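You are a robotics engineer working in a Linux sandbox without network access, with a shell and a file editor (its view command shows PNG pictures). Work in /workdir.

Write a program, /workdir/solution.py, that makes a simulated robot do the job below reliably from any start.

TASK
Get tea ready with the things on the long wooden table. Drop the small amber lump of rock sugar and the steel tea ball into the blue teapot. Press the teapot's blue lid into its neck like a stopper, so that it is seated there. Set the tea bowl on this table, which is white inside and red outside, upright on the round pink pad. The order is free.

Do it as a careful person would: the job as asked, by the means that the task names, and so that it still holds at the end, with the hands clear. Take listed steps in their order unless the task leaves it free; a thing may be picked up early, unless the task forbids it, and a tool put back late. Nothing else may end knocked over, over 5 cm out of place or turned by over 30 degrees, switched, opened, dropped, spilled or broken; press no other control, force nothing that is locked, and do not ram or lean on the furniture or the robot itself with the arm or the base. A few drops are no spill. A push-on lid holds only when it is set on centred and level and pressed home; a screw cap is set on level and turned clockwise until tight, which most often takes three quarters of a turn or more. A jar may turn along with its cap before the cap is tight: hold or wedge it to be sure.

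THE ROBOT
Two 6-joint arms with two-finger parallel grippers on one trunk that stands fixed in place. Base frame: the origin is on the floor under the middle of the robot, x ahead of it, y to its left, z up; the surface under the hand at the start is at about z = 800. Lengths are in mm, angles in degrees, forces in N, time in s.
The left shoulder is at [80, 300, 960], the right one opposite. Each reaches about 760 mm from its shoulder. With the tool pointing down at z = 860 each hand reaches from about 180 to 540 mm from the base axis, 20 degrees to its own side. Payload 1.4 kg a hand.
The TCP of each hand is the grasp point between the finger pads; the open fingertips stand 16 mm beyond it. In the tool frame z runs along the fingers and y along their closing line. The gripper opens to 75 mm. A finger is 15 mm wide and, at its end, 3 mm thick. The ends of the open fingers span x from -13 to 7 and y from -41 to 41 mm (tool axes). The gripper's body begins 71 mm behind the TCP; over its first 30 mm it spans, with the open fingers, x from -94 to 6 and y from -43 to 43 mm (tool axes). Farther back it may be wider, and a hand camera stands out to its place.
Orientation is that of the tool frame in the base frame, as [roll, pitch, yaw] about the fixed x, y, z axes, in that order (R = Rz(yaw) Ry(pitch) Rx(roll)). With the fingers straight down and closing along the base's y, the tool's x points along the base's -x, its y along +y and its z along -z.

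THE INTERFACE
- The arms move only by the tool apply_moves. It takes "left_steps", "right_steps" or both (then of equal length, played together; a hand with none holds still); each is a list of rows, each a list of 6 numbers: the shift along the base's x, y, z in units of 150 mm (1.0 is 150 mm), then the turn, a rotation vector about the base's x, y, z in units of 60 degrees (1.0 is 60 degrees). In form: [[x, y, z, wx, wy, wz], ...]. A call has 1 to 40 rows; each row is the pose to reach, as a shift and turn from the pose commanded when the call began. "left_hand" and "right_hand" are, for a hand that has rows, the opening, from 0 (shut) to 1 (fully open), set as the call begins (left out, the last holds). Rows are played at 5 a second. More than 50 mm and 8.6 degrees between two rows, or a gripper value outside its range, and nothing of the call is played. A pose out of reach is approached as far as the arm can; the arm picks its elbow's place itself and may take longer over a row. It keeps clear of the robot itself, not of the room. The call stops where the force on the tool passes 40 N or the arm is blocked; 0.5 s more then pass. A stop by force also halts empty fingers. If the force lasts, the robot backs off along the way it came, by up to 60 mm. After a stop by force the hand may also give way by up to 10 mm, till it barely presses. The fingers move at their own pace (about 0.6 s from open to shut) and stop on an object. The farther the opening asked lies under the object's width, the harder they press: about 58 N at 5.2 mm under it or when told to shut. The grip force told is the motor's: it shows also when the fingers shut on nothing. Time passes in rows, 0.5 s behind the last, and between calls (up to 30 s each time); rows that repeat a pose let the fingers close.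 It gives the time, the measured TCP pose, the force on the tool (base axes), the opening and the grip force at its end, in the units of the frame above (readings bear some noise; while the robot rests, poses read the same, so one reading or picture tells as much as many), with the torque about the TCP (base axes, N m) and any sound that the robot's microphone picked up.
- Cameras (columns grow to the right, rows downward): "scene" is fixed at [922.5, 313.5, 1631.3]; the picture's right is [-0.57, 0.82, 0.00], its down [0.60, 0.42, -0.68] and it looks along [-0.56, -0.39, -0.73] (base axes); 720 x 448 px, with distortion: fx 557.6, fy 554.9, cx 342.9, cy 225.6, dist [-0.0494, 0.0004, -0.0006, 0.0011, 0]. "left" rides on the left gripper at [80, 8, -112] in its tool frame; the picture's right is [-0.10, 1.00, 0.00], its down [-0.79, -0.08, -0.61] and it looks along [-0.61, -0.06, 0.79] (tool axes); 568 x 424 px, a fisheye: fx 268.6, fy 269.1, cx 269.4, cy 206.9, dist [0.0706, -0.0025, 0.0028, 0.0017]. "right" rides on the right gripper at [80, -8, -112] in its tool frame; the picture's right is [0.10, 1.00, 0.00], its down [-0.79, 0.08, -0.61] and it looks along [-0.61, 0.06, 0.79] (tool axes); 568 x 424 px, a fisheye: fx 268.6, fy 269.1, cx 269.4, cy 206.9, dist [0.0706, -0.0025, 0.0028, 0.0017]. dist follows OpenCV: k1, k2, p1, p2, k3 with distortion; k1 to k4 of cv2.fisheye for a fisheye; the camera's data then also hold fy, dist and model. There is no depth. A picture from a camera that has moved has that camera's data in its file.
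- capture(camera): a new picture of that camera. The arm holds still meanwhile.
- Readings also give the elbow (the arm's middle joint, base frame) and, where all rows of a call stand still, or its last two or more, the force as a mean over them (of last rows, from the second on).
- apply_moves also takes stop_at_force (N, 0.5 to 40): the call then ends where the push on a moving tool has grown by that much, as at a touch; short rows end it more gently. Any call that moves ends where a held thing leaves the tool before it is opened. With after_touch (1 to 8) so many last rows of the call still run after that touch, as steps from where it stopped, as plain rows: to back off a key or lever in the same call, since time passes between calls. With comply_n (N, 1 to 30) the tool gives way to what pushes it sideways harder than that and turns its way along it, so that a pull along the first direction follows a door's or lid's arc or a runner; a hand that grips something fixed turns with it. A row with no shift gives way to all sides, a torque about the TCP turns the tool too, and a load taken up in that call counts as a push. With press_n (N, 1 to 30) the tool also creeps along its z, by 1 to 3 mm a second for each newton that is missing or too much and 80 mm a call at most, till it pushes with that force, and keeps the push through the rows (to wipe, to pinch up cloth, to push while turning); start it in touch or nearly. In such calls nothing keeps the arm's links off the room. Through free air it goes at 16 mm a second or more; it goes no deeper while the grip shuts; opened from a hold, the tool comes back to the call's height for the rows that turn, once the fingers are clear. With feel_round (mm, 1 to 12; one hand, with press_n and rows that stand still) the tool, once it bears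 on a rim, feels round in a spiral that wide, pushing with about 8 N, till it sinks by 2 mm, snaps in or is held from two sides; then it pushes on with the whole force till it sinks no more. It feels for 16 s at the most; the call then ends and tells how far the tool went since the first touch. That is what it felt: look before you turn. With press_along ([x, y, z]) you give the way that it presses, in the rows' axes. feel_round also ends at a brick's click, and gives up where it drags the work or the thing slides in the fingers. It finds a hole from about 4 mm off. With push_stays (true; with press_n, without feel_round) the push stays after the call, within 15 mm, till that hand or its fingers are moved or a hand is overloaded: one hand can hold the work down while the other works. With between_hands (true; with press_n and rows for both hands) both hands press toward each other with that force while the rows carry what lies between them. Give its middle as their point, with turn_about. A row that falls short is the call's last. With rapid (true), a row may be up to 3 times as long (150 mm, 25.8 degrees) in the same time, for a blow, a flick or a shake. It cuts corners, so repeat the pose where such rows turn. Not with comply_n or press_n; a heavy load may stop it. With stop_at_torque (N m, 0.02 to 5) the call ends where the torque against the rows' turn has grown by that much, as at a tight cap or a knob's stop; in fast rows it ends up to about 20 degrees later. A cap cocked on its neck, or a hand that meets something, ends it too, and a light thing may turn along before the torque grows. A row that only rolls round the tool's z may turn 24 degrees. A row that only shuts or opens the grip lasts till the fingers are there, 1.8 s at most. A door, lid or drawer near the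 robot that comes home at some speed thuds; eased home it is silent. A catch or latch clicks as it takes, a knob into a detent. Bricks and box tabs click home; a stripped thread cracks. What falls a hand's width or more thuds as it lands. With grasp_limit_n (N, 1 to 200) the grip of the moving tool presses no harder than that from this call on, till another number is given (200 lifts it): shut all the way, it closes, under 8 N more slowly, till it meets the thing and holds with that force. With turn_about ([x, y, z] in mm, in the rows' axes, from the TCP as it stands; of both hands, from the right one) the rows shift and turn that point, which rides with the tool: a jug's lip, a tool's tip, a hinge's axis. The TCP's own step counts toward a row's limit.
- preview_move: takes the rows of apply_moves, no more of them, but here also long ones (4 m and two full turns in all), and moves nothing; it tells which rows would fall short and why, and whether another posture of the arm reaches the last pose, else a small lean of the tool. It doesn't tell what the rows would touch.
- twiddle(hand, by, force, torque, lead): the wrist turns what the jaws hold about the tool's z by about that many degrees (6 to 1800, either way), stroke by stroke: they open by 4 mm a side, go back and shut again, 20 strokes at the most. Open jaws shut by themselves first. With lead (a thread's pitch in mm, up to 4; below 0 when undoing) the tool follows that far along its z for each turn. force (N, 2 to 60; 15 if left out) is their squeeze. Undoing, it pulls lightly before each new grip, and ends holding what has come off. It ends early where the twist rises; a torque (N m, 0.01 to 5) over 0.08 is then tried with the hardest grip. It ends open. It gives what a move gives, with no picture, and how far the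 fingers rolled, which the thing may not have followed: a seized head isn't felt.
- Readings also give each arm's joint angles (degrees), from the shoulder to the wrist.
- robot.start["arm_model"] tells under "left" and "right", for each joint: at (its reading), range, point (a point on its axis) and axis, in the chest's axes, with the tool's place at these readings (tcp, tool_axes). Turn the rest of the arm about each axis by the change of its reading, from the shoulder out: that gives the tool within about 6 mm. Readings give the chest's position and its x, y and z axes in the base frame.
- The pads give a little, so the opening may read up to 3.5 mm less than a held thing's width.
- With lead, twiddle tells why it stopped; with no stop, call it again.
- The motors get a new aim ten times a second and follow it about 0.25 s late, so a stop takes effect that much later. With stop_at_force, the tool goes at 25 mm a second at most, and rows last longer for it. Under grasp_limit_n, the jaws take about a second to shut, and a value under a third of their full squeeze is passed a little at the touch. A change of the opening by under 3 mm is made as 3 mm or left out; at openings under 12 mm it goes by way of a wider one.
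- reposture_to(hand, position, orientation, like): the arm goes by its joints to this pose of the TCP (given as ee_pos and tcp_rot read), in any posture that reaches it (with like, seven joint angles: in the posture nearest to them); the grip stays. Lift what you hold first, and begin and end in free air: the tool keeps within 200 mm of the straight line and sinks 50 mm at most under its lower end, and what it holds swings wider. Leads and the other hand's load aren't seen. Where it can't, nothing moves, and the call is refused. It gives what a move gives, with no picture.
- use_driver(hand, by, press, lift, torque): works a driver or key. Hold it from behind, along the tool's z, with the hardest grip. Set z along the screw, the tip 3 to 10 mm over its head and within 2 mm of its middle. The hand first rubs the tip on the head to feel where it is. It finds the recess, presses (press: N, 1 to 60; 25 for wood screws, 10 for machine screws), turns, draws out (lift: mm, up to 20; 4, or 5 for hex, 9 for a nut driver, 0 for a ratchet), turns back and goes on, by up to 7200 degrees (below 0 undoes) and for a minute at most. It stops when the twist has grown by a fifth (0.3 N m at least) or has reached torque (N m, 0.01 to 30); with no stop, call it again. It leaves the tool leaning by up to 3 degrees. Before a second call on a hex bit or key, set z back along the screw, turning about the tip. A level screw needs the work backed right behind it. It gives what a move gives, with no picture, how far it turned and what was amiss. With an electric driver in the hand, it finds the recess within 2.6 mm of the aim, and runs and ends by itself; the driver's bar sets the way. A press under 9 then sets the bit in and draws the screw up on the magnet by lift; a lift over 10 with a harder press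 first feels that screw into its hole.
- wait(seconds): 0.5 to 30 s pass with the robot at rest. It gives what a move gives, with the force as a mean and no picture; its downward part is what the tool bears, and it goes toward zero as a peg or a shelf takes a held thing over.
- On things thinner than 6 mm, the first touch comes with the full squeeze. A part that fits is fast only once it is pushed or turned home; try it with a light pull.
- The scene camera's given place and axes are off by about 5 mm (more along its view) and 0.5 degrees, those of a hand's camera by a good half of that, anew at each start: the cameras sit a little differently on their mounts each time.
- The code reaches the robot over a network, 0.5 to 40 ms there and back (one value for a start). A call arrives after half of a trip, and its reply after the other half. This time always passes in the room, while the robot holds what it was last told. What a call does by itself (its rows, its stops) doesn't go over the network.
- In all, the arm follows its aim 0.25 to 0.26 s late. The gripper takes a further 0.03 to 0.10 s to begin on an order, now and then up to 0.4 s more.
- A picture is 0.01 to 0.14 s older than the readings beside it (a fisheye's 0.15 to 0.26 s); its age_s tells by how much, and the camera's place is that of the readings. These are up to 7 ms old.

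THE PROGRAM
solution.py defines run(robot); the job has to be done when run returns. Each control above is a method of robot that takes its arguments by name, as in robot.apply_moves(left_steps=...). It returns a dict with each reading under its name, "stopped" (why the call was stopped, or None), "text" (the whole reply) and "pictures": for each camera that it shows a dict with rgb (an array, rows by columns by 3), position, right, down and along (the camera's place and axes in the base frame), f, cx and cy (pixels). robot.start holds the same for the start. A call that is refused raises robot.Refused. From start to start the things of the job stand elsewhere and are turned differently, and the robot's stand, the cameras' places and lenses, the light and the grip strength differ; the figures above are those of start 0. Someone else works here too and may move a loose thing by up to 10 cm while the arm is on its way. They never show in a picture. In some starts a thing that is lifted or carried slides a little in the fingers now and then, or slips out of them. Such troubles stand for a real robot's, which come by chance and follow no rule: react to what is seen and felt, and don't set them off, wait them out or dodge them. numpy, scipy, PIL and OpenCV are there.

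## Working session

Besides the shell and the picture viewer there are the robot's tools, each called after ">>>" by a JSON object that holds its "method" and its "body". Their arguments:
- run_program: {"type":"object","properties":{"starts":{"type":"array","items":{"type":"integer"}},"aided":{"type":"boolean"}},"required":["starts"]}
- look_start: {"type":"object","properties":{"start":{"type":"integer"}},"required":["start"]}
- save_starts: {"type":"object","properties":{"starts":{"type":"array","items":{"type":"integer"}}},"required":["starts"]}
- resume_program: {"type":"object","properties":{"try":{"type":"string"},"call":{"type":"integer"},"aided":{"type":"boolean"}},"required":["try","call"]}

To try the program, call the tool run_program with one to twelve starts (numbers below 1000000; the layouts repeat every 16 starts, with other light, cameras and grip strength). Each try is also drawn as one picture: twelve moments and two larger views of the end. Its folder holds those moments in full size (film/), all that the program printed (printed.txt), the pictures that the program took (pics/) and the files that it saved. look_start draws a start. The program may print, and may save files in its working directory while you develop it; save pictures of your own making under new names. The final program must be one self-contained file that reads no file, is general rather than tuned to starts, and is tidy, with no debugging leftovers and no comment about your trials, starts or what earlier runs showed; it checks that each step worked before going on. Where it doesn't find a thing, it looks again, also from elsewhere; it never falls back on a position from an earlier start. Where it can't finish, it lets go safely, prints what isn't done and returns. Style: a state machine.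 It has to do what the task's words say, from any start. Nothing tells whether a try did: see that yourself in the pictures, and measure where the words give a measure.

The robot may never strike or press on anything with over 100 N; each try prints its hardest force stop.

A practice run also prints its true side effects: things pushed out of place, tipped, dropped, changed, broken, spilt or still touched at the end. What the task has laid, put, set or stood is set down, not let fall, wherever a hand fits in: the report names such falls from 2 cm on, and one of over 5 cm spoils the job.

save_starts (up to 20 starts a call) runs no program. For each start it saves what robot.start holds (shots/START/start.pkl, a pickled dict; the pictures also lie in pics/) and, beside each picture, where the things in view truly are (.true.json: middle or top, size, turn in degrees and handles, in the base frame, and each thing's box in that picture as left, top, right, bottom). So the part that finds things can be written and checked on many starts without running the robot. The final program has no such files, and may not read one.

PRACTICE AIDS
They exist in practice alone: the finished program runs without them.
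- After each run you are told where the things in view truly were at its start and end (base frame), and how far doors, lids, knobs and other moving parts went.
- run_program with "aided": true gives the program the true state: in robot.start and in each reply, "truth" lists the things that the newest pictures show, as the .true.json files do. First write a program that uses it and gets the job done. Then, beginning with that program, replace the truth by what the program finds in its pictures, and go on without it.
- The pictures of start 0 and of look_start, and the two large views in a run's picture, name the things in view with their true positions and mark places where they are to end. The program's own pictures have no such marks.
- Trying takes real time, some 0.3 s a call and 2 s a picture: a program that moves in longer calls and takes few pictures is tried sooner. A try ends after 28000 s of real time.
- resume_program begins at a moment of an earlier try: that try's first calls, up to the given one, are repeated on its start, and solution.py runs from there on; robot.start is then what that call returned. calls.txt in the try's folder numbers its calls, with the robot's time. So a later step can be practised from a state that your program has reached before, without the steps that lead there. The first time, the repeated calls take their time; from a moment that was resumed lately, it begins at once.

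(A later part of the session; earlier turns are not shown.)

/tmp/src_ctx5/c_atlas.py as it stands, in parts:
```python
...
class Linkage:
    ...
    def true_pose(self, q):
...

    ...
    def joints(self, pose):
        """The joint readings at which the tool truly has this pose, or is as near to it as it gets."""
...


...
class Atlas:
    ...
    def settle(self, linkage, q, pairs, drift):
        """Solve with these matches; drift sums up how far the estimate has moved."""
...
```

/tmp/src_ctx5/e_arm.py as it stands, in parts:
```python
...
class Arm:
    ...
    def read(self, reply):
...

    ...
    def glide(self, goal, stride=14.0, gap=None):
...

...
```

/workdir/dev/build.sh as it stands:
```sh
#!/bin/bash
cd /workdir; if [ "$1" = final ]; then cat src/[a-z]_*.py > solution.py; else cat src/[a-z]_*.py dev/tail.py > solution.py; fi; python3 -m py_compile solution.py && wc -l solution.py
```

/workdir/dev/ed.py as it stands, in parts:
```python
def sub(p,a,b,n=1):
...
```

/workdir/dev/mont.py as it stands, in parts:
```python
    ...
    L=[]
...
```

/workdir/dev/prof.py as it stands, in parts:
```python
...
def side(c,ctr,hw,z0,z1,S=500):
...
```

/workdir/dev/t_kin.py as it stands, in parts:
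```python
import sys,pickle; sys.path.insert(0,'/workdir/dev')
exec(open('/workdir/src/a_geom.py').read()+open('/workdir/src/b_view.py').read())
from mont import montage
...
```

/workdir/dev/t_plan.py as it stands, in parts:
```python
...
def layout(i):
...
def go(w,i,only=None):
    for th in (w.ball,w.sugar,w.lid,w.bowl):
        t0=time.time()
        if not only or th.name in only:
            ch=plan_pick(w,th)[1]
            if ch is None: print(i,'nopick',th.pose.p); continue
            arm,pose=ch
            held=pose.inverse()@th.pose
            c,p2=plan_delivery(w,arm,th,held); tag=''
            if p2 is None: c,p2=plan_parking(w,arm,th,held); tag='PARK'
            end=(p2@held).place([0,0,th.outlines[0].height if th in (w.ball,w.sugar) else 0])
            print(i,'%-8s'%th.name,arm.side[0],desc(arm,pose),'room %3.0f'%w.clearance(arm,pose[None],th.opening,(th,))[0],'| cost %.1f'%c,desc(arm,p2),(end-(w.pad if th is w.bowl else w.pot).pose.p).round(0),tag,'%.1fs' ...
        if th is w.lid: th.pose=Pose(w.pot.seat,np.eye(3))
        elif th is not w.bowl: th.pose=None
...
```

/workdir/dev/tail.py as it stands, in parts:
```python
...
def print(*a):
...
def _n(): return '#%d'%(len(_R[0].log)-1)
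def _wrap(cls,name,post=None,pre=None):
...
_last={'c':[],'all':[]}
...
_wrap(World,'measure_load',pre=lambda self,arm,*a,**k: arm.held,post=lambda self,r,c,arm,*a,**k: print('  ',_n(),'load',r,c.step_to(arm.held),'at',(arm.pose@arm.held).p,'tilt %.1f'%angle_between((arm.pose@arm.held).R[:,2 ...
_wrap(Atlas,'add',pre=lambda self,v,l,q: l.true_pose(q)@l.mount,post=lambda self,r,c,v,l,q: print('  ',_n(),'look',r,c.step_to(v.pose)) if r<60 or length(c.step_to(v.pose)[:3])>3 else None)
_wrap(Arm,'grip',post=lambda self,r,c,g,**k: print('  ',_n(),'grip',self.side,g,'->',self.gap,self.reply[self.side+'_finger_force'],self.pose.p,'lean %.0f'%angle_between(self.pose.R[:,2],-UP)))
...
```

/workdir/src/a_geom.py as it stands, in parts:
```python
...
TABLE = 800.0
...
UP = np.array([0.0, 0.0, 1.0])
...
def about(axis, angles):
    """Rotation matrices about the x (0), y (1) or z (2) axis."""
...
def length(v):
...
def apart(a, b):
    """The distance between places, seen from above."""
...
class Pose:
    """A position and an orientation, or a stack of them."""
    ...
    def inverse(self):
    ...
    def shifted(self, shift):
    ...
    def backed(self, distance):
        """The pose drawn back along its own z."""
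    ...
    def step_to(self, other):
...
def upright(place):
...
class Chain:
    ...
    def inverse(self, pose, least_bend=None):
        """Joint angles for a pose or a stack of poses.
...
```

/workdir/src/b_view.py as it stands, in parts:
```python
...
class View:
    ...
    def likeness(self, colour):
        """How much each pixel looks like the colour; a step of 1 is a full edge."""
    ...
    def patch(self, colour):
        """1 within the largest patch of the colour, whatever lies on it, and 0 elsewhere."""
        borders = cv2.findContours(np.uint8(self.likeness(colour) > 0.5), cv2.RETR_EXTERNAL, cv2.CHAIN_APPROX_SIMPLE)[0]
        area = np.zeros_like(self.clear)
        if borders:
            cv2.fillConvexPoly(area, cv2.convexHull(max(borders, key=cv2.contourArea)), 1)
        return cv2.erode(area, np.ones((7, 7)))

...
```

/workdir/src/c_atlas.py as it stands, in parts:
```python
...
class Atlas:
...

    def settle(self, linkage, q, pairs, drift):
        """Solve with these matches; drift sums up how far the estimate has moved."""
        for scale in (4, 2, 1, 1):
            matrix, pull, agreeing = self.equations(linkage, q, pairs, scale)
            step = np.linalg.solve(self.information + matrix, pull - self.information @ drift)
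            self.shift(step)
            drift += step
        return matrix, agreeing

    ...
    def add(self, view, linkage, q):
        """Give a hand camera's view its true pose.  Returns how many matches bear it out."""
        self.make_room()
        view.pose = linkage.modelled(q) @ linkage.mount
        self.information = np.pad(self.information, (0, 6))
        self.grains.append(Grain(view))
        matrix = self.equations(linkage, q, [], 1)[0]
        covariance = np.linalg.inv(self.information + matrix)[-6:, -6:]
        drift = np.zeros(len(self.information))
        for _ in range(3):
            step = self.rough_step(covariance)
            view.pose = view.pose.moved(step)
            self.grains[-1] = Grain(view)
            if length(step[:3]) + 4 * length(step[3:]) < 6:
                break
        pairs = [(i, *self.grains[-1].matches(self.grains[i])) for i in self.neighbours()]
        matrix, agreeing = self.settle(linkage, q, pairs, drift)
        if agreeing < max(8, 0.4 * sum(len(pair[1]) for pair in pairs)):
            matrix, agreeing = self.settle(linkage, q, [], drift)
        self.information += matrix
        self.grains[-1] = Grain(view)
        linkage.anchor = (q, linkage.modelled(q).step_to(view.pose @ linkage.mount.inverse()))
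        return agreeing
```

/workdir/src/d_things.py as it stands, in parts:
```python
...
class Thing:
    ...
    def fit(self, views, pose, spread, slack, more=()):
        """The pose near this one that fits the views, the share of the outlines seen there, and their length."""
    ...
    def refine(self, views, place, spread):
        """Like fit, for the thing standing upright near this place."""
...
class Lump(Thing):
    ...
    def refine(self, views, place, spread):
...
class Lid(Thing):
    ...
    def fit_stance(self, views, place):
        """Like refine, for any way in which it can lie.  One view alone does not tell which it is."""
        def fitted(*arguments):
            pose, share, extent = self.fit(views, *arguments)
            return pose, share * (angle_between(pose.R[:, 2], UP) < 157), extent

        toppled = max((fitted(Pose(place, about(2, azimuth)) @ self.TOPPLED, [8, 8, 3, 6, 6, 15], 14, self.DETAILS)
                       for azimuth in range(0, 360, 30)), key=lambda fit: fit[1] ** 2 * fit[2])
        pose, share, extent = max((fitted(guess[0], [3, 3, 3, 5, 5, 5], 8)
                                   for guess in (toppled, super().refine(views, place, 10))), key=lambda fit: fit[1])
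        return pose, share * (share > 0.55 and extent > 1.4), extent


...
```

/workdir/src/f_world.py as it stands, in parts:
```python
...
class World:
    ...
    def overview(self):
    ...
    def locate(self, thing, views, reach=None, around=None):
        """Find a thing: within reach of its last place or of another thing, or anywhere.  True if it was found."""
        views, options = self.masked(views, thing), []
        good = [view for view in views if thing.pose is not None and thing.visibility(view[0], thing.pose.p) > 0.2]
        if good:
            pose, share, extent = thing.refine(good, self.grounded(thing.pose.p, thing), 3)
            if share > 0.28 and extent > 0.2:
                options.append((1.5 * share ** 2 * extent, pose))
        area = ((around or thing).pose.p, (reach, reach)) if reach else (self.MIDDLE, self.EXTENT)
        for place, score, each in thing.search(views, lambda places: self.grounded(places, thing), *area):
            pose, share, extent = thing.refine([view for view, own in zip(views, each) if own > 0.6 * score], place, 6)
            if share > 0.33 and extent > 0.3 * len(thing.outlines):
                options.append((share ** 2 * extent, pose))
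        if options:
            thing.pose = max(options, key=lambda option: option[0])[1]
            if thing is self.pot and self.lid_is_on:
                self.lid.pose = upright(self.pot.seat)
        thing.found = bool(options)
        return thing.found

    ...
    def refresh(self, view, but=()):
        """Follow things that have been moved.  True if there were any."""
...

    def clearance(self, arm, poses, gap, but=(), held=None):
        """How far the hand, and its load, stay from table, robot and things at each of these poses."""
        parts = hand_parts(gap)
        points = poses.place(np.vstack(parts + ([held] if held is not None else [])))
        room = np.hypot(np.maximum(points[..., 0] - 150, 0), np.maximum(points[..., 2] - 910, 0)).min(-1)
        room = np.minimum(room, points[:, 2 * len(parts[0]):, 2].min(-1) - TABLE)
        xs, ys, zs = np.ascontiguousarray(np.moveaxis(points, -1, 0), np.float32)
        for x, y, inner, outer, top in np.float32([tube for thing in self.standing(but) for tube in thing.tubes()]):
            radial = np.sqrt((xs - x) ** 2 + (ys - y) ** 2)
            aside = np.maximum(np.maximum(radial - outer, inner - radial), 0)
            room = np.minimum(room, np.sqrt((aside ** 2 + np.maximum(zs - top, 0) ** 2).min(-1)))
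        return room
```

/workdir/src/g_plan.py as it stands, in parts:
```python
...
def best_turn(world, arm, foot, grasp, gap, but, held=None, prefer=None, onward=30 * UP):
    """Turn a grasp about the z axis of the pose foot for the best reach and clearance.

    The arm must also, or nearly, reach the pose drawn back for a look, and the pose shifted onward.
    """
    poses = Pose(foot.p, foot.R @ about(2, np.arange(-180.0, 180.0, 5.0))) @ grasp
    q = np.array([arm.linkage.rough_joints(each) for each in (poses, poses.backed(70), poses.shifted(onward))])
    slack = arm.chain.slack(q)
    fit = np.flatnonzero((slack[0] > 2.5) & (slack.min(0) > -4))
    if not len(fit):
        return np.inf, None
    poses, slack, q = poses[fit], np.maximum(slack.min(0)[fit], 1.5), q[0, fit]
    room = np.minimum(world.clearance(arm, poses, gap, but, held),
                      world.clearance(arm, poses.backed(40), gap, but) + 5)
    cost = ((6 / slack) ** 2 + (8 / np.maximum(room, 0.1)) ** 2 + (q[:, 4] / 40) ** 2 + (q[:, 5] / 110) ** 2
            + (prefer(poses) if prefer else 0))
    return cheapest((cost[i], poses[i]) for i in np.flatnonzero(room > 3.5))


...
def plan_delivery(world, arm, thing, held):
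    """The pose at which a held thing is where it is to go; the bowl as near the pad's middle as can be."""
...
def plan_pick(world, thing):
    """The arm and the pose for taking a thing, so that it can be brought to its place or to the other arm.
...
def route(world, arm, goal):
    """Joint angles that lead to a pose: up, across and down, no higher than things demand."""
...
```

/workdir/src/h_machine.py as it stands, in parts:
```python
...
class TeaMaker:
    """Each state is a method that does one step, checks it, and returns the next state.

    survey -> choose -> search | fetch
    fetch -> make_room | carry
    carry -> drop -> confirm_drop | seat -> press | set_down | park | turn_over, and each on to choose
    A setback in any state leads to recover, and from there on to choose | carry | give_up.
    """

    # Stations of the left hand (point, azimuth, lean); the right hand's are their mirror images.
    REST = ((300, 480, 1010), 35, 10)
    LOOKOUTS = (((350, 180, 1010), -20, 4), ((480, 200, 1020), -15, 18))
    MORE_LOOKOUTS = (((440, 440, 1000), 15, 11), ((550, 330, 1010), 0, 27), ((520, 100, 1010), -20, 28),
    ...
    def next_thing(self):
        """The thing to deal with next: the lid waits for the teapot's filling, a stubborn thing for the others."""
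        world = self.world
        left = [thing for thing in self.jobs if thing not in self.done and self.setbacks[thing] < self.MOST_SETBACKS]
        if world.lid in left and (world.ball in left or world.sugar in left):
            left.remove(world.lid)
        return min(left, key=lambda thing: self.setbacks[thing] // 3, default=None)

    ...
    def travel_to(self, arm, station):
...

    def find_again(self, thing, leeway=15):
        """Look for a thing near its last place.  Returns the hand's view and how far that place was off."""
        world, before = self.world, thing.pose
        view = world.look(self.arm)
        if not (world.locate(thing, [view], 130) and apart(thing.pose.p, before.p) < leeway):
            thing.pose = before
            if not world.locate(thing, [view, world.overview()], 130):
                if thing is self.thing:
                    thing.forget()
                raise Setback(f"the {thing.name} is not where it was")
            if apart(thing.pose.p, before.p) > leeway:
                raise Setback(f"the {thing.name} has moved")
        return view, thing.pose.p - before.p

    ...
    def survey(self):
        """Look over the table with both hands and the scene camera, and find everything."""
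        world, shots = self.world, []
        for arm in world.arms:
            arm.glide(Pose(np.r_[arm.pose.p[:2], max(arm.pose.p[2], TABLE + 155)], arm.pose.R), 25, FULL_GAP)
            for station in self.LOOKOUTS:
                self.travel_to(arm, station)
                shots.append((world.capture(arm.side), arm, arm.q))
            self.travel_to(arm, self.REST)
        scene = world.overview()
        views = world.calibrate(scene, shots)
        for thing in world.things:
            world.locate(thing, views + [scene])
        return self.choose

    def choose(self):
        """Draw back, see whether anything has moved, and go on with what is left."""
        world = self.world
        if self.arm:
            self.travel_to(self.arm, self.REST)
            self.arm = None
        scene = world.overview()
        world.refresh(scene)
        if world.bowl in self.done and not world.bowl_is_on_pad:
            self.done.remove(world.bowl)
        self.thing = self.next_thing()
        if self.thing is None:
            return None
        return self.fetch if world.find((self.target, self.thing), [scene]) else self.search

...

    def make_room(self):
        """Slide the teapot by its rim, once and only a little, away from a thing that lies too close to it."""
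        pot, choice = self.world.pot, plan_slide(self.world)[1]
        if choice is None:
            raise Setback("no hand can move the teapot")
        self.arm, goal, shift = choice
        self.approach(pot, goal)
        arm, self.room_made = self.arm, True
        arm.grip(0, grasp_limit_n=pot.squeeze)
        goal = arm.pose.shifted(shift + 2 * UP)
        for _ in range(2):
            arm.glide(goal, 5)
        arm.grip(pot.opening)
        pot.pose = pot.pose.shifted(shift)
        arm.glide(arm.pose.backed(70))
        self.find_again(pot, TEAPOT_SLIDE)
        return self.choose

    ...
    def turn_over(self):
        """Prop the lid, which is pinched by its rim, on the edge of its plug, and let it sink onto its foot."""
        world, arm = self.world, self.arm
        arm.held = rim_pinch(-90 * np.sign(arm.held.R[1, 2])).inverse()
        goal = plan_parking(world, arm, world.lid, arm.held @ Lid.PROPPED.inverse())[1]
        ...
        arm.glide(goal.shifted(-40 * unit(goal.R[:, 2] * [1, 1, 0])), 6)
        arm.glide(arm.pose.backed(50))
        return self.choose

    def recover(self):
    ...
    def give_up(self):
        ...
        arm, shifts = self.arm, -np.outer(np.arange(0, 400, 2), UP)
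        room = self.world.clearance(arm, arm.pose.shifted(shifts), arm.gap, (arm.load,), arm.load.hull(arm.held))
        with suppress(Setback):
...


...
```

```bash
cd /workdir && dev/build.sh && cat > dev/t_route.py <<'E'
exec(open('/workdir/dev/t_plan.py').read().split("if __name__")[0])
def carry_stats(w,th):
    ch=plan_pick(w,th)[1]
    if ch is None: return 'nopick'
    arm,pose=ch; held=pose.inverse()@th.pose
    c,goal=plan_delivery(w,arm,th,held)
    if goal is None: return 'park'
    keep=th.pose; arm.q=arm.linkage.joints(pose.shifted(35*UP)); arm.load,arm.held,arm.gap=th,held,th.width; th.pose=None
    path=route(w,arm,goal.shifted((42 if th is w.lid else 35)*UP))
    P=np.array([(arm.linkage.true_pose(q)@held).p for q in path]); ds=length(np.diff(P,axis=0)); z=P[1:,2]-TABLE
    over=apart(P[1:],w.pot.pose.p)<110
    arm.load=None; th.pose=keep
    return '%s max %3.0f len %3.0f >80: %3.0f overpot %3.0f'%(arm.side[0],z.max(),ds.sum(),ds[z>80].sum(),ds[over].sum())
if __name__=='__main__':
  for i in range(16):
    w=layout(i); w.ball.pose=w.sugar.pose=None
    a=carry_stats(w,w.bowl); l=carry_stats(w,w.lid); w.lid.pose=upright(w.pot.seat); b=carry_stats(w,w.bowl)
    print('%2d'%i,'lid',l,'| bowl first',a,'| bowl last',b,flush=True)
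E
python3 dev/t_route.py; grep -H "INJECT" runs/031_*/trace.txt | cut -c1-150; grep -il broke runs/031_*/* 2>/dev/null | head
```

```text
1773 solution.py
 0 lid l max 148 len 356 >80: 317 overpot 121 | bowl first r max 158 len 621 >80: 534 overpot 221 | bowl last r max 198 len 697 >80: 613 overpot 217
 1 lid r max 155 len 320 >80: 275 overpot 115 | bowl first r max 151 len 528 >80: 425 overpot 129 | bowl last r max 164 len 559 >80: 478 overpot 125
 2 lid r max 146 len 439 >80: 396 overpot 112 | bowl first r max 154 len 576 >80: 495 overpot 215 | bowl last r max 189 len 639 >80: 563 overpot 220
 3 lid r max 148 len 366 >80: 321 overpot 120 | bowl first r max 151 len 589 >80: 514 overpot 219 | bowl last r max 196 len 648 >80: 573 overpot 220
 4 lid r max 155 len 358 >80: 313 overpot 123 | bowl first r max 161 len 499 >80: 413 overpot 223 | bowl last r max 193 len 558 >80: 480 overpot 227
 5 lid r max 146 len 390 >80: 345 overpot 122 | bowl first r max 147 len 558 >80: 475 overpot 145 | bowl last r max 162 len 589 >80: 510 overpot 147
 6 lid l max 156 len 455 >80: 414 overpot 115 | bowl first l max 149 len 536 >80: 461 overpot 191 | bowl last l max 183 len 597 >80: 522 overpot 195
 7 lid l max 151 len 422 >80: 358 overpot 121 | bowl first l max 155 len 560 >80: 480 overpot 177 | bowl last l max 170 len 587 >80: 510 overpot 179
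 8 lid l max 149 len 287 >80: 245 overpot 115 | bowl first l max 158 len 527 >80: 428 overpot 223 | bowl last l max 192 len 592 >80: 510 overpot 225
 9 lid r max 155 len 358 >80: 313 overpot 122 | bowl first l max 158 len 573 >80: 498 overpot 221 | bowl last l max 199 len 632 >80: 557 overpot 223
10 lid l max 154 len 410 >80: 367 overpot 115 | bowl first r max 162 len 620 >80: 538 overpot 200 | bowl last r max 196 len 665 >80: 583 overpot 190
11 lid l max 159 len 298 >80: 258 overpot 113 | bowl first r max 159 len 605 >80: 518 overpot 227 | bowl last r max 197 len 671 >80: 589 overpot 219
12 lid l max 155 len 326 >80: 281 overpot 112 | bowl first l max 155 len 506 >80: 416 overpot 230 | bowl last l max 185 len 561 >80: 482 overpot 232
13 lid r max 155 len 416 >80: 371 overpot 124 | bowl first r max 163 len 529 >80: 444 overpot 230 | bowl last r max 198 len 594 >80: 514 overpot 225
14 lid r max 149 len 351 >80: 306 overpot 117 | bowl first l max 148 len 539 >80: 467 overpot 189 | bowl last l max 169 len 572 >80: 500 overpot 189
15 lid l max 158 len 360 >80: 320 overpot 113 | bowl first l max 163 len 580 >80: 505 overpot 227 | bowl last l max 197 len 639 >80: 564 overpot 220
runs/031_start0/trace.txt:#24 INJECT tea ball at [390.4 174.  906. ]
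runs/031_start0/trace.txt:#91 INJECT sugar at [492.8 203.7 945.7]
runs/031_start0/trace.txt:#139 INJECT lid at [ 448.3 -128.4  938.8]
runs/031_start0/trace.txt:#192 INJECT tea bowl at [470.6  61.3 991.4]
runs/031_start1/trace.txt:#26 INJECT tea ball at [ 442.3 -143.7  998.5]
runs/031_start1/trace.txt:#44 INJECT sugar at [ 441.4 -106.8 1022.6]
runs/031_start1/trace.txt:#94 INJECT tea bowl at [548.3 -33.7 954.5]
runs/031_start1/trace.txt:#208 INJECT lid at [ 470.7 -179.9  969.5]
runs/031_start12/trace.txt:#26 INJECT tea ball at [523.6 240.5 966. ]
runs/031_start12/trace.txt:#73 INJECT sugar at [ 527.4  197.6 1048.8]
runs/031_start12/trace.txt:#94 INJECT lid at [412.7  11.5 871. ]
runs/031_start12/trace.txt:#144 INJECT tea bowl at [558.3 158.6 977.4]
runs/031_start2/trace.txt:#24 INJECT tea ball at [ 455.8 -182.8  970.3]
runs/031_start2/trace.txt:#77 INJECT sugar at [478.2 -82.2 957. ]
runs/031_start2/trace.txt:#124 INJECT lid at [ 581.1 -321.3  936.6]
runs/031_start2/trace.txt:#180 INJECT tea bowl at [ 726.  -214.   868.3]
runs/031_start5/trace.txt:#27 INJECT tea ball at [ 401.3   36.5 1013.9]
runs/031_start5/trace.txt:#47 INJECT sugar at [477.4 181.4 904.2]
runs/031_start5/trace.txt:#88 INJECT lid at [435.3 -27.2 992.2]
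runs/031_start5/trace.txt:#137 INJECT tea bowl at [512.5 -46.3 928.5]
runs/031_start7/trace.txt:#24 INJECT tea ball at [393.5 386.8 915.9]
runs/031_start7/trace.txt:#73 INJECT sugar at [412.2 208.8 980.1]
runs/031_start7/trace.txt:#93 INJECT lid at [472.7 -72.8 887.5]
runs/031_start7/trace.txt:#141 INJECT tea bowl at [295.7 148.9 978.8]
```

```bash
cd /workdir && for f in runs/0{1[5-9],2*,30,32,35,36}_*/trace.txt; do awk -v f=$f '/STATE/{s=$0} /Setback.*(left the tool|not in the hand)/{print f, s, "|", substr($0,1,90)}' $f; done | cut -c1-170; ls -d runs/0{1[5-9],2*,30,32,35,36}_* | wc -l
```

```text
runs/021_start22/trace.txt #64 STATE fetch lid | Setback: the left arm has stopped: stopped in row 5 (left hand): the held thing left the t
runs/027_start38/trace.txt #69 STATE seat lid | Setback: the left arm has stopped: stopped in row 13 (left hand): the held thing left the 
runs/027_start38/trace.txt #111 STATE fetch tea bowl | Setback: the left arm has stopped: stopped in row 5 (left hand): the held thing left the t
runs/028_start46/trace.txt #69 STATE seat lid | Setback: the right arm has stopped: stopped in row 18 (right hand): the held thing left th
runs/036_start1/trace.txt #201 STATE seat lid | Setback: the right arm has stopped: stopped in row 8 (right hand): the held thing left the
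82awk: fatal: cannot open file `runs/032_*/trace.txt' for reading: No such file or directory
```

```bash
cd /workdir && dev/build.sh final && python3 - <<'E'
import ast,re,collections
s=open('solution.py').read(); t=ast.parse(s)
names=collections.Counter(re.findall(r'[A-Za-z_][A-Za-z_0-9]*',s))
for n in ast.walk(t):
    if isinstance(n,(ast.FunctionDef,ast.ClassDef)):
        if names[n.name]<2: print('unused',n.name)
        if isinstance(n,ast.FunctionDef):
            src=ast.get_source_segment(s,n); c=collections.Counter(re.findall(r'[A-Za-z_][A-Za-z_0-9]*',src))
            for m in ast.walk(n):
                v=m.arg if isinstance(m,ast.arg) else m.id if isinstance(m,ast.Name) and isinstance(m.ctx,ast.Store) else None
                if v and v not in('self','_') and c[v]<2: print('unused var',n.name,v)
    if isinstance(n,ast.Attribute) and isinstance(n.ctx,ast.Store) and names[n.attr]<2: print('unused attr',n.attr)
    if isinstance(n,ast.Name) and isinstance(n.ctx,ast.Store) and n.id.isupper() and names[n.id]<2: print('unused const',n.id)
L=s.split('\n'); print(len(L),[(i+1,len(l)) for i,l in enumerate(L) if len(l)>116])
print([n.name for n in ast.walk(t) if isinstance(n,ast.FunctionDef) and not ast.get_docstring(n) and n.end_lineno-n.lineno>5])
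E
python3 -m pyflakes solution.py 2>&1 | head -3; python3 -m pycodestyle --max-line-length=120 solution.py 2>&1 | head -3
```

```text
1707 solution.py
unused __matmul__
unused __getitem__
unused var refine spread
unused var clearance arm
1708 [(315, 120), (836, 117), (1103, 119), (1387, 117)]
['__init__', '__init__', 'project', '__init__', 'points', 'points', 'refine', 'refine', '__init__', '__init__', 'prefer', '__init__', 'run', 'predict']
python3.13: No module named pyflakes
python3.13: No module named pycodestyle
```

```bash
cd /workdir && python3 - <<'E'
exec(open('/workdir/dev/ed.py').read())
# unused argument
sub('f_world.py','def clearance(self, arm, poses,','def clearance(self, poses,')
sub('f_world.py','How far the hand, and its load,','How far a hand, and its load,')
sub('g_plan.py','world.clearance(arm, poses','world.clearance(poses',0)
sub('h_machine.py','self.world.clearance(arm, arm.pose','self.world.clearance(arm.pose')
# atlas names
sub('c_atlas.py','def settle(self, linkage','def solve(self, linkage')
sub('c_atlas.py','matrix, agreeing = self.settle(linkage, q, pairs, drift)','matrix, agreeing = self.solve(linkage, q, pairs, drift)')
sub('c_atlas.py','matrix, agreeing = self.settle(linkage, q, [], drift)','matrix = self.solve(linkage, q, [], drift)[0]')
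sub('c_atlas.py','def make_room(self)','def prune(self)')
sub('c_atlas.py','self.make_room()','self.prune()')
sub('c_atlas.py','''"""Give a hand camera's view its true pose.  Returns how many matches bear it out."""''','''"""Give a hand camera's view its true pose; by the arm's model alone if too few matches agree."""''')
sub('c_atlas.py','''linkage.mount.inverse()))
        return agreeing
''','''linkage.mount.inverse()))
''')
sub('b_view.py','''        borders = cv2.findContours(np.uint8(self.likeness(colour) > 0.5), cv2.RETR_EXTERNAL, cv2.CHAIN_APPROX_SIMPLE)[0]
        area = np.zeros_like(self.clear)
''','''        coloured, area = np.uint8(self.likeness(colour) > 0.5), np.zeros_like(self.clear)
        borders = cv2.findContours(coloured, cv2.RETR_EXTERNAL, cv2.CHAIN_APPROX_SIMPLE)[0]
''')
sub('d_things.py','''        toppled = max((fitted(Pose(place, about(2, azimuth)) @ self.TOPPLED, [8, 8, 3, 6, 6, 15], 14, self.DETAILS)
                       for azimuth in range(0, 360, 30)), key=lambda fit: fit[1] ** 2 * fit[2])
        pose, share, extent = max((fitted(guess[0], [3, 3, 3, 5, 5, 5], 8)
                                   for guess in (toppled, super().refine(views, place, 10))), key=lambda fit: fit[1])
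''','''        fits = [fitted(Pose(place, about(2, azimuth)) @ self.TOPPLED, [8, 8, 3, 6, 6, 15], 14, self.DETAILS)
                for azimuth in range(0, 360, 30)]
        toppled, standing = max(fits, key=lambda fit: fit[1] ** 2 * fit[2]), super().refine(views, place, 10)
        fits = [fitted(guess[0], [3, 3, 3, 5, 5, 5], 8) for guess in (toppled, standing)]
        pose, share, extent = max(fits, key=lambda fit: fit[1])
''')
sub('f_world.py','''            pose, share, extent = thing.refine([view for view, own in zip(views, each) if own > 0.6 * score], place, 6)
''','''            showing = [view for view, own in zip(views, each) if own > 0.6 * score]
            pose, share, extent = thing.refine(showing, place, 6)
''')
sub('h_machine.py','''        left = [thing for thing in self.jobs if thing not in self.done and self.setbacks[thing] < self.MOST_SETBACKS]
        if world.lid in left and (world.ball in left or world.sugar in left):
            left.remove(world.lid)
        return min(left, key''','''        todo = [thing for thing in self.jobs
                if thing not in self.done and self.setbacks[thing] < self.MOST_SETBACKS]
        if world.lid in todo and (world.ball in todo or world.sugar in todo):
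            todo.remove(world.lid)
        return min(todo, key''')
# search goes straight on to fetch; helper for drawing back
sub('h_machine.py','''    def find_again(self''','''    def withdraw(self):
        """Bring the working arm, if there is one, out of the other's way and of the scene camera's view."""
        if self.arm:
            self.travel_to(self.arm, self.REST)
            self.arm = None

    def find_again(self''')
sub('h_machine.py','''        if self.arm:
            self.travel_to(self.arm, self.REST)
            self.arm = None
        scene = world.overview()
        world.refresh(scene)''','''        self.withdraw()
        scene = world.overview()
        world.refresh(scene)''')
sub('h_machine.py','''                    return self.choose
            self.travel_to(self.arm, self.REST)
''','''                    self.withdraw()
                    return self.fetch
            self.withdraw()
''')
sub('h_machine.py','''        self.travel_to(self.arm, self.REST)
        self.arm = None
        if world.locate''','''        self.withdraw()
        if world.locate''')
sub('h_machine.py','''        arm.glide(arm.pose.backed(50))
''','''        arm.glide(arm.pose.backed(50))
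        self.setbacks[self.thing] += 1
''')
sub('h_machine.py','''    survey -> choose -> search | fetch
''','''    survey -> choose -> [search ->] fetch
''')
s=open('dev/tail.py').read()
s=s.replace("""_wrap(Atlas,'add',pre=lambda self,v,l,q: l.true_pose(q)@l.mount,post=lambda self,r,c,v,l,q: print('  ',_n(),'look',r,c.step_to(v.pose)) if r<60 or""","""_wrap(Atlas,'solve',post=lambda self,r,c,*a: _last.update(agree=r[1]))
_wrap(Atlas,'add',pre=lambda self,v,l,q: l.true_pose(q)@l.mount,post=lambda self,r,c,v,l,q: print('  ',_n(),'look',_last['agree'],c.step_to(v.pose)) if _last['agree']<60 or""")
open('dev/tail.py','w').write(s)
E
sed -i 's/w.clearance(arm,pose/w.clearance(pose/' dev/t_plan.py dev/t_mc.py dev/t_mctop.py; grep -n "clearance(" src/*.py; dev/build.sh
```

```text
src/f_world.py:136:    def clearance(self, poses, gap, but=(), held=None):
src/g_plan.py:49:    room = np.minimum(world.clearance(poses, gap, but, held),
src/g_plan.py:50:                      world.clearance(poses.backed(40), gap, but) + 5)
src/g_plan.py:155:        room = world.clearance(poses, max(arm.gap, 1), (arm.load,), load)
src/h_machine.py:373:        room = self.world.clearance(arm.pose.shifted(shifts), arm.gap, (arm.load,), arm.load.hull(arm.held))
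1781 solution.py
```

>>> {"method": "run_program", "body": {"starts": [72,73,74,75,76,77]}}

```text
start 72: the program ran to its end; ended at 203 s after 120 calls; force stops 0; side effects: none; picture: runs/037_start72/film.png
truly, at the start (base frame, mm): rock sugar lump middle [559.0, 279.0, 808.0], turned -59.0 degrees; teapot middle [470.0, 75.0, 858.0], turned 90.0 degrees; filled tea ball middle [453.0, 267.0, 832.0], turned 100.0 degrees; teapot lid middle [446.0, -112.0, 827.0], turned 163.0 degrees; tea bowl middle [328.0, 91.0, 827.0], turned 100.0 degrees; quilted pot pad middle [740.0, 85.0, 807.0]
truly, at the end (base frame, mm): teapot middle [470.0, 75.0, 858.0], turned 90.0 degrees; teapot lid middle [472.0, 70.0, 931.0], turned 163.0 degrees; tea bowl middle [720.0, 90.0, 842.0], turned 110.0 degrees; quilted pot pad middle [740.0, 85.0, 807.0]
#120 END calls 121 cpu 33 MB 334

start 73: the program ran to its end; ended at 198 s after 121 calls; force stops 0; side effects: none; picture: runs/037_start73/film.png
truly, at the start (base frame, mm): rock sugar lump middle [476.0, 378.0, 808.0], turned 57.0 degrees; teapot middle [420.0, 69.0, 858.0], turned 90.0 degrees; filled tea ball middle [276.0, 220.0, 832.0], turned -25.0 degrees; teapot lid middle [490.0, -155.0, 827.0], turned 136.0 degrees; tea bowl middle [280.0, 99.0, 827.0], turned 89.0 degrees; quilted pot pad middle [690.0, 135.0, 807.0]
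truly, at the end (base frame, mm): teapot middle [420.0, 69.0, 858.0], turned 90.0 degrees; teapot lid middle [421.0, 67.0, 931.0], turned 161.0 degrees; tea bowl middle [679.0, 142.0, 842.0], turned 156.0 degrees; quilted pot pad middle [690.0, 135.0, 807.0]
#121 END calls 122 cpu 33 MB 322

start 74: the program ran to its end; ended at 206 s after 121 calls; force stops 0; side effects: none; picture: runs/037_start74/film.png
truly, at the start (base frame, mm): rock sugar lump middle [577.0, 429.0, 808.0], turned -85.0 degrees; teapot middle [436.0, 133.0, 858.0], turned 93.0 degrees; filled tea ball middle [435.0, 441.0, 832.0], turned -58.0 degrees; teapot lid middle [427.0, -192.0, 827.0], turned -131.0 degrees; tea bowl middle [272.0, 82.0, 827.0], turned -1.0 degrees; quilted pot pad middle [690.0, -15.0, 807.0]
truly, at the end (base frame, mm): teapot middle [436.0, 133.0, 858.0], turned 93.0 degrees; filled tea ball middle [465.0, 105.0, 836.0], turned -120.0 degrees; teapot lid middle [436.0, 128.0, 931.0], turned -101.0 degrees; tea bowl middle [679.0, -24.0, 842.0], turned -54.0 degrees; quilted pot pad middle [690.0, -15.0, 807.0]
#121 END calls 122 cpu 33 MB 363

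start 75: the program ran to its end; ended at 208 s after 123 calls; force stops 0; side effects: none; picture: runs/037_start75/film.png
truly, at the start (base frame, mm): rock sugar lump middle [411.0, 401.0, 808.0], turned 82.0 degrees; teapot middle [420.0, 95.0, 858.0], turned 90.0 degrees; filled tea ball middle [407.0, 293.0, 832.0], turned -11.0 degrees; teapot lid middle [455.0, -95.0, 827.0], turned 0.0 degrees; tea bowl middle [267.0, 78.0, 827.0], turned 80.0 degrees; quilted pot pad middle [690.0, -15.0, 807.0]
truly, at the end (base frame, mm): teapot middle [420.0, 94.0, 858.0], turned 90.0 degrees; teapot lid middle [419.0, 91.0, 931.0], turned 9.0 degrees; tea bowl middle [684.0, -22.0, 842.0], turned 20.0 degrees; quilted pot pad middle [690.0, -15.0, 807.0]
#123 END calls 124 cpu 37 MB 367

start 76: the program ran to its end; ended at 209 s after 131 calls; force stops 0; side effects: none; picture: runs/037_start76/film.png
truly, at the start (base frame, mm): rock sugar lump middle [529.0, 464.0, 808.0], turned 42.0 degrees; teapot middle [520.0, 187.0, 858.0], turned 90.0 degrees; filled tea ball middle [496.0, 347.0, 832.0], turned -109.0 degrees; teapot lid middle [415.0, 12.0, 827.0], turned 178.0 degrees; tea bowl middle [390.0, 183.0, 827.0], turned 90.0 degrees; quilted pot pad middle [790.0, 235.0, 807.0]
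truly, at the end (base frame, mm): teapot middle [520.0, 186.0, 858.0], turned 90.0 degrees; teapot lid middle [519.0, 183.0, 931.0], turned -161.0 degrees; tea bowl middle [738.0, 242.0, 842.0], turned 86.0 degrees; quilted pot pad middle [790.0, 235.0, 807.0]
#131 END calls 132 cpu 32 MB 339

start 77: the program ran to its end; ended at 206 s after 124 calls; force stops 0; side effects: none; picture: runs/037_start77/film.png
truly, at the start (base frame, mm): rock sugar lump middle [508.0, 69.0, 808.0], turned -145.0 degrees; teapot middle [482.0, -121.0, 858.0], turned 87.0 degrees; filled tea ball middle [350.0, -33.0, 832.0], turned 117.0 degrees; teapot lid middle [517.0, -410.0, 827.0], turned 29.0 degrees; tea bowl middle [318.0, -164.0, 827.0], turned -78.0 degrees; quilted pot pad middle [740.0, -115.0, 807.0]
truly, at the end (base frame, mm): teapot middle [482.0, -121.0, 858.0], turned 87.0 degrees; teapot lid middle [484.0, -124.0, 931.0], turned 64.0 degrees; tea bowl middle [722.0, -113.0, 842.0], turned -84.0 degrees; quilted pot pad middle [740.0, -115.0, 807.0]
#124 END calls 125 cpu 33 MB 349
```

```bash
cd /workdir; rm -rf old/src_ctx7a; cp -r src old/src_ctx7a; cat dev/inpot.py; python3 dev/inpot.py '03[57]_*'
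```

```text
# crops of the last views into the open teapot (the look after each drop, first look of seat) -> pics/m.png
import sys,os,re; sys.path.insert(0,'/workdir/dev')
from replay import *
from mont import montage
ims=[];labs=[]
for r in sum((sorted(glob.glob('/workdir/runs/'+a)) for a in sys.argv[1:]),[]):
    L=load_log(r); tr=open(r+'/trace.txt').read()
    for m in re.finditer(r'#(\d+) STATE confirm_drop (.*)',tr):
        for i in (int(m[1])-3,int(m[1])+1):
            while L[i][0]!='capture': i-=1
            im=cv2.imread(list(L[i][2]['pictures'].values())[0]['file'])[60:360,120:420]; ims.append((255*(im/255.)**.6).astype(np.uint8)); labs.append(r.split('_')[-1]+' '+m[2]+' #%d'%i)
if os.path.exists('/workdir/pics/m.png'): os.remove('/workdir/pics/m.png')
montage(ims,'/workdir/pics/m.png',4,300,labs)
```

View /workdir/pics/m.png

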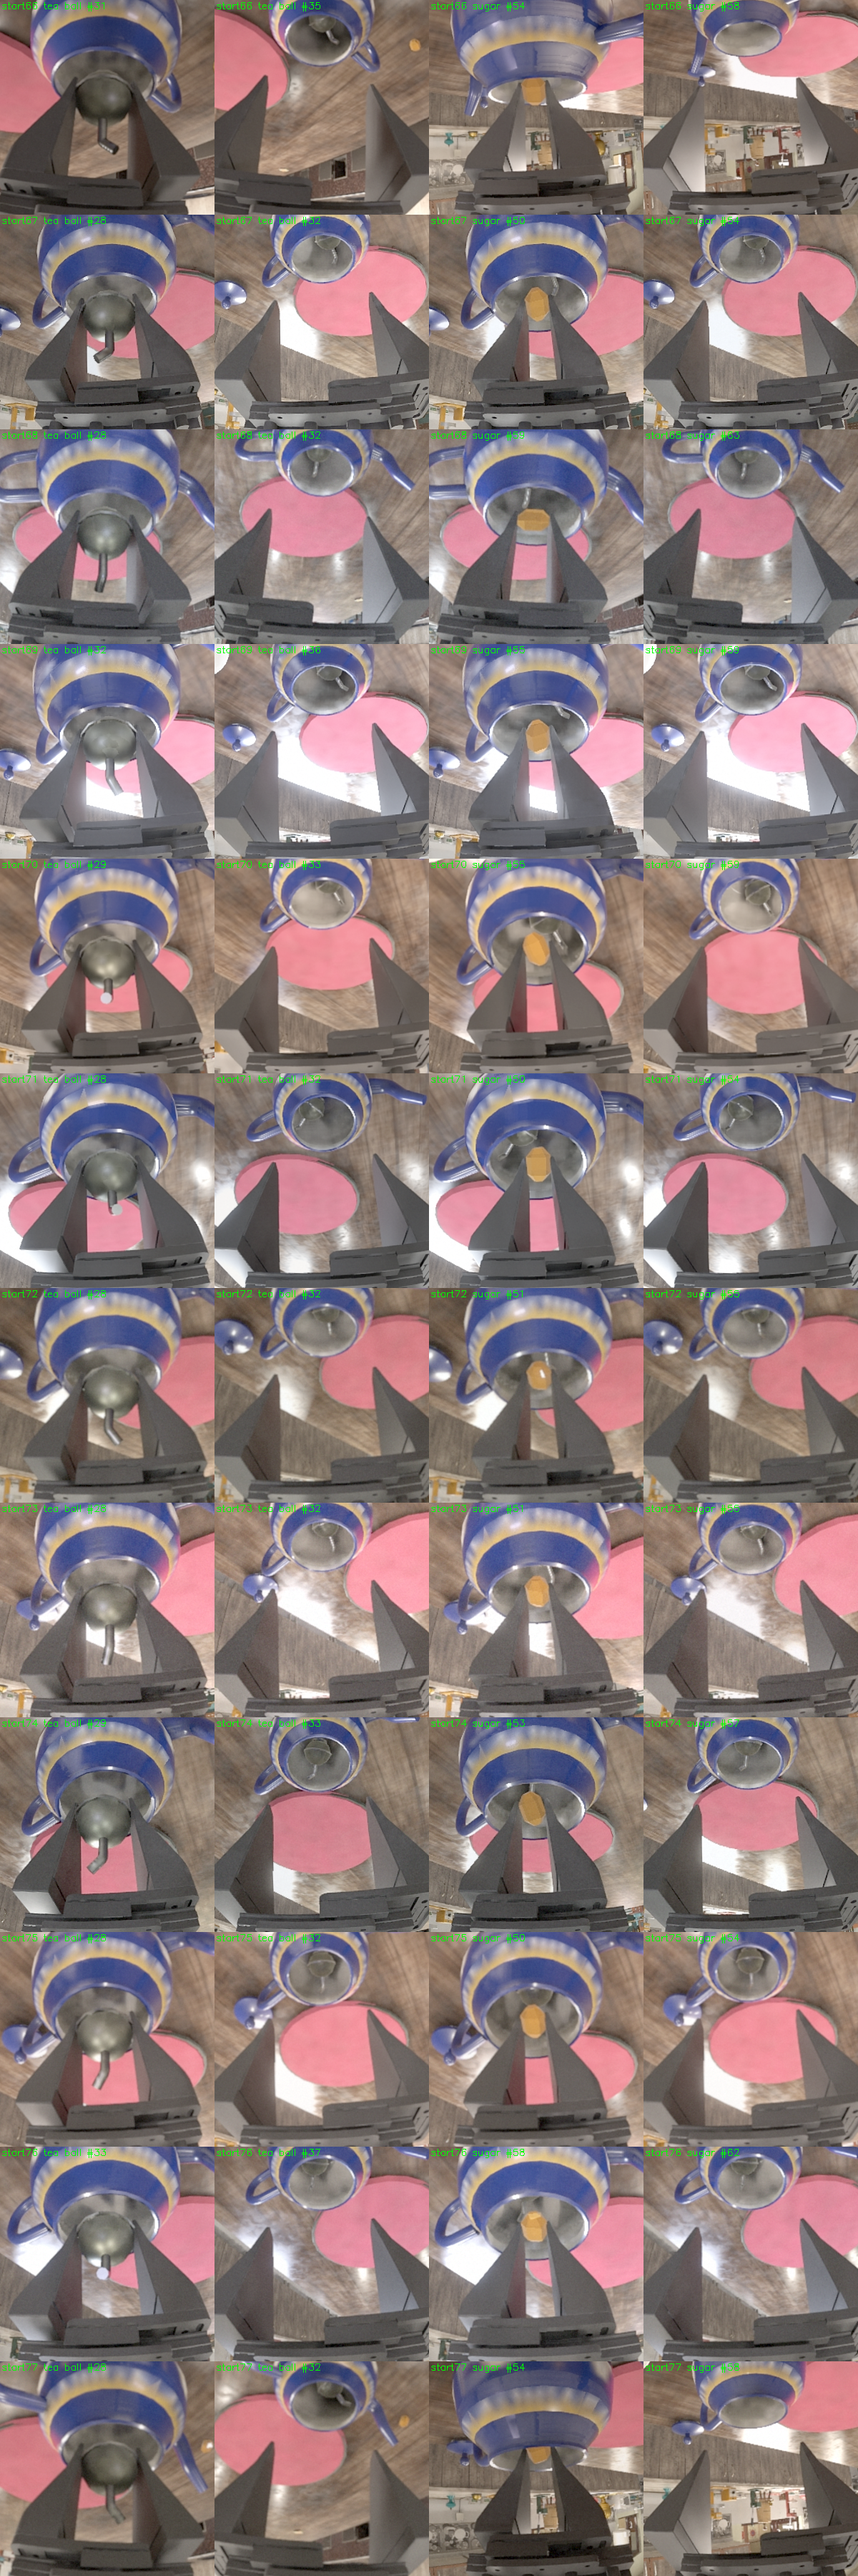

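>>> {"method": "run_program", "body": {"starts": [2000,2001,2002,2003,2004,2005]}}

```text
start 2000: the program ran to its end; ended at 198 s after 114 calls; force stops 0; side effects: none; picture: runs/038_start2000/film.png
truly, at the start (base frame, mm): rock sugar lump middle [497.0, 245.0, 808.0], turned -77.0 degrees; teapot middle [492.0, 55.0, 858.0], turned -89.0 degrees; filled tea ball middle [381.0, 189.0, 832.0], turned 103.0 degrees; teapot lid middle [406.0, -188.0, 827.0], turned 71.0 degrees; tea bowl middle [327.0, 73.0, 827.0], turned 141.0 degrees; quilted pot pad middle [740.0, -115.0, 807.0]
truly, at the end (base frame, mm): teapot middle [492.0, 55.0, 858.0], turned -89.0 degrees; teapot lid middle [494.0, 60.0, 931.0], turned 96.0 degrees; tea bowl middle [730.0, -113.0, 842.0], turned 79.0 degrees; quilted pot pad middle [740.0, -115.0, 807.0]
#114 END calls 115 cpu 34 MB 361

start 2001: the program ran to its end; ended at 211 s after 114 calls; force stops 0; side effects: none; picture: runs/038_start2001/film.png
truly, at the start (base frame, mm): rock sugar lump middle [526.0, 119.0, 808.0], turned -22.0 degrees; teapot middle [470.0, -130.0, 858.0], turned 90.0 degrees; filled tea ball middle [427.0, 188.0, 832.0], turned 170.0 degrees; teapot lid middle [489.0, -327.0, 827.0], turned 50.0 degrees; tea bowl middle [337.0, -71.0, 827.0], turned -90.0 degrees; quilted pot pad middle [740.0, -115.0, 807.0]
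truly, at the end (base frame, mm): teapot middle [470.0, -130.0, 858.0], turned 90.0 degrees; teapot lid middle [469.0, -135.0, 931.0], turned 65.0 degrees; tea bowl middle [719.0, -121.0, 842.0], turned -102.0 degrees; quilted pot pad middle [740.0, -115.0, 807.0]
#17 Setback: the tea ball has moved
#114 END calls 115 cpu 36 MB 361

start 2002: the program ran to its end; ended at 240 s after 151 calls; force stops 0; side effects: none; picture: runs/038_start2002/film.png
truly, at the start (base frame, mm): rock sugar lump middle [438.0, 73.0, 808.0], turned 68.0 degrees; teapot middle [466.0, -118.0, 858.0], turned -96.0 degrees; filled tea ball middle [292.0, 78.0, 832.0], turned 172.0 degrees; teapot lid middle [571.0, -446.0, 827.0], turned -96.0 degrees; tea bowl middle [318.0, -95.0, 827.0], turned 86.0 degrees; quilted pot pad middle [740.0, -215.0, 807.0]
truly, at the end (base frame, mm): teapot middle [466.0, -117.0, 858.0], turned -96.0 degrees; teapot lid middle [466.0, -116.0, 931.0], turned -57.0 degrees; tea bowl middle [740.0, -217.0, 843.0], turned 61.0 degrees; quilted pot pad middle [740.0, -215.0, 807.0]
#91 Setback: the lid does not sit right
#125 Setback: the tea bowl has moved
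#151 END calls 152 cpu 37 MB 341

start 2003: the program ran to its end; ended at 217 s after 130 calls; force stops 0; side effects: none; picture: runs/038_start2003/film.png
truly, at the start (base frame, mm): rock sugar lump middle [587.0, 213.0, 808.0], turned 61.0 degrees; teapot middle [446.0, 46.0, 858.0], turned 89.0 degrees; filled tea ball middle [477.0, 294.0, 832.0], turned -102.0 degrees; teapot lid middle [451.0, -220.0, 827.0], turned -122.0 degrees; tea bowl middle [290.0, 90.0, 827.0], turned 90.0 degrees; quilted pot pad middle [690.0, -15.0, 807.0]
truly, at the end (base frame, mm): teapot middle [446.0, 46.0, 858.0], turned 89.0 degrees; filled tea ball middle [485.0, 35.0, 835.0], turned -123.0 degrees; teapot lid middle [445.0, 42.0, 931.0], turned -92.0 degrees; tea bowl middle [682.0, -21.0, 842.0], turned 39.0 degrees; quilted pot pad middle [690.0, -15.0, 807.0]
#17 Setback: the tea ball has moved
#130 END calls 131 cpu 34 MB 332

start 2004: the program ran to its end; ended at 258 s after 153 calls; force stops 0; side effects: none; picture: runs/038_start2004/film.png
truly, at the start (base frame, mm): rock sugar lump middle [656.0, 36.0, 808.0], turned 118.0 degrees; teapot middle [520.0, -254.0, 858.0], turned 90.0 degrees; filled tea ball middle [424.0, -67.0, 832.0], turned 21.0 degrees; teapot lid middle [416.0, -463.0, 827.0], turned -119.0 degrees; tea bowl middle [390.0, -258.0, 827.0], turned 90.0 degrees; quilted pot pad middle [790.0, -265.0, 807.0]
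truly, at the end (base frame, mm): rock sugar lump middle [505.0, -233.0, 814.0], turned -58.0 degrees; teapot middle [520.0, -254.0, 858.0], turned 90.0 degrees; teapot lid middle [523.0, -257.0, 931.0], turned -120.0 degrees; tea bowl middle [749.0, -268.0, 842.0], turned 104.0 degrees; quilted pot pad middle [790.0, -265.0, 807.0]
#61 Setback: the sugar lies at another angle
#94 Setback: the lid has moved
#153 END calls 154 cpu 40 MB 354

start 2005: the program ran to its end; ended at 203 s after 127 calls; force stops 0; side effects: none; picture: runs/038_start2005/film.png
truly, at the start (base frame, mm): rock sugar lump middle [477.0, 270.0, 808.0], turned -93.0 degrees; teapot middle [420.0, 29.0, 858.0], turned 90.0 degrees; filled tea ball middle [399.0, 262.0, 832.0], turned 36.0 degrees; teapot lid middle [445.0, -259.0, 827.0], turned 44.0 degrees; tea bowl middle [269.0, -73.0, 827.0], turned 171.0 degrees; quilted pot pad middle [690.0, -65.0, 807.0]
truly, at the end (base frame, mm): teapot middle [420.0, 29.0, 858.0], turned 90.0 degrees; teapot lid middle [418.0, 24.0, 931.0], turned 79.0 degrees; tea bowl middle [687.0, -63.0, 843.0], turned 95.0 degrees; quilted pot pad middle [690.0, -65.0, 807.0]
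#127 END calls 128 cpu 32 MB 329
```

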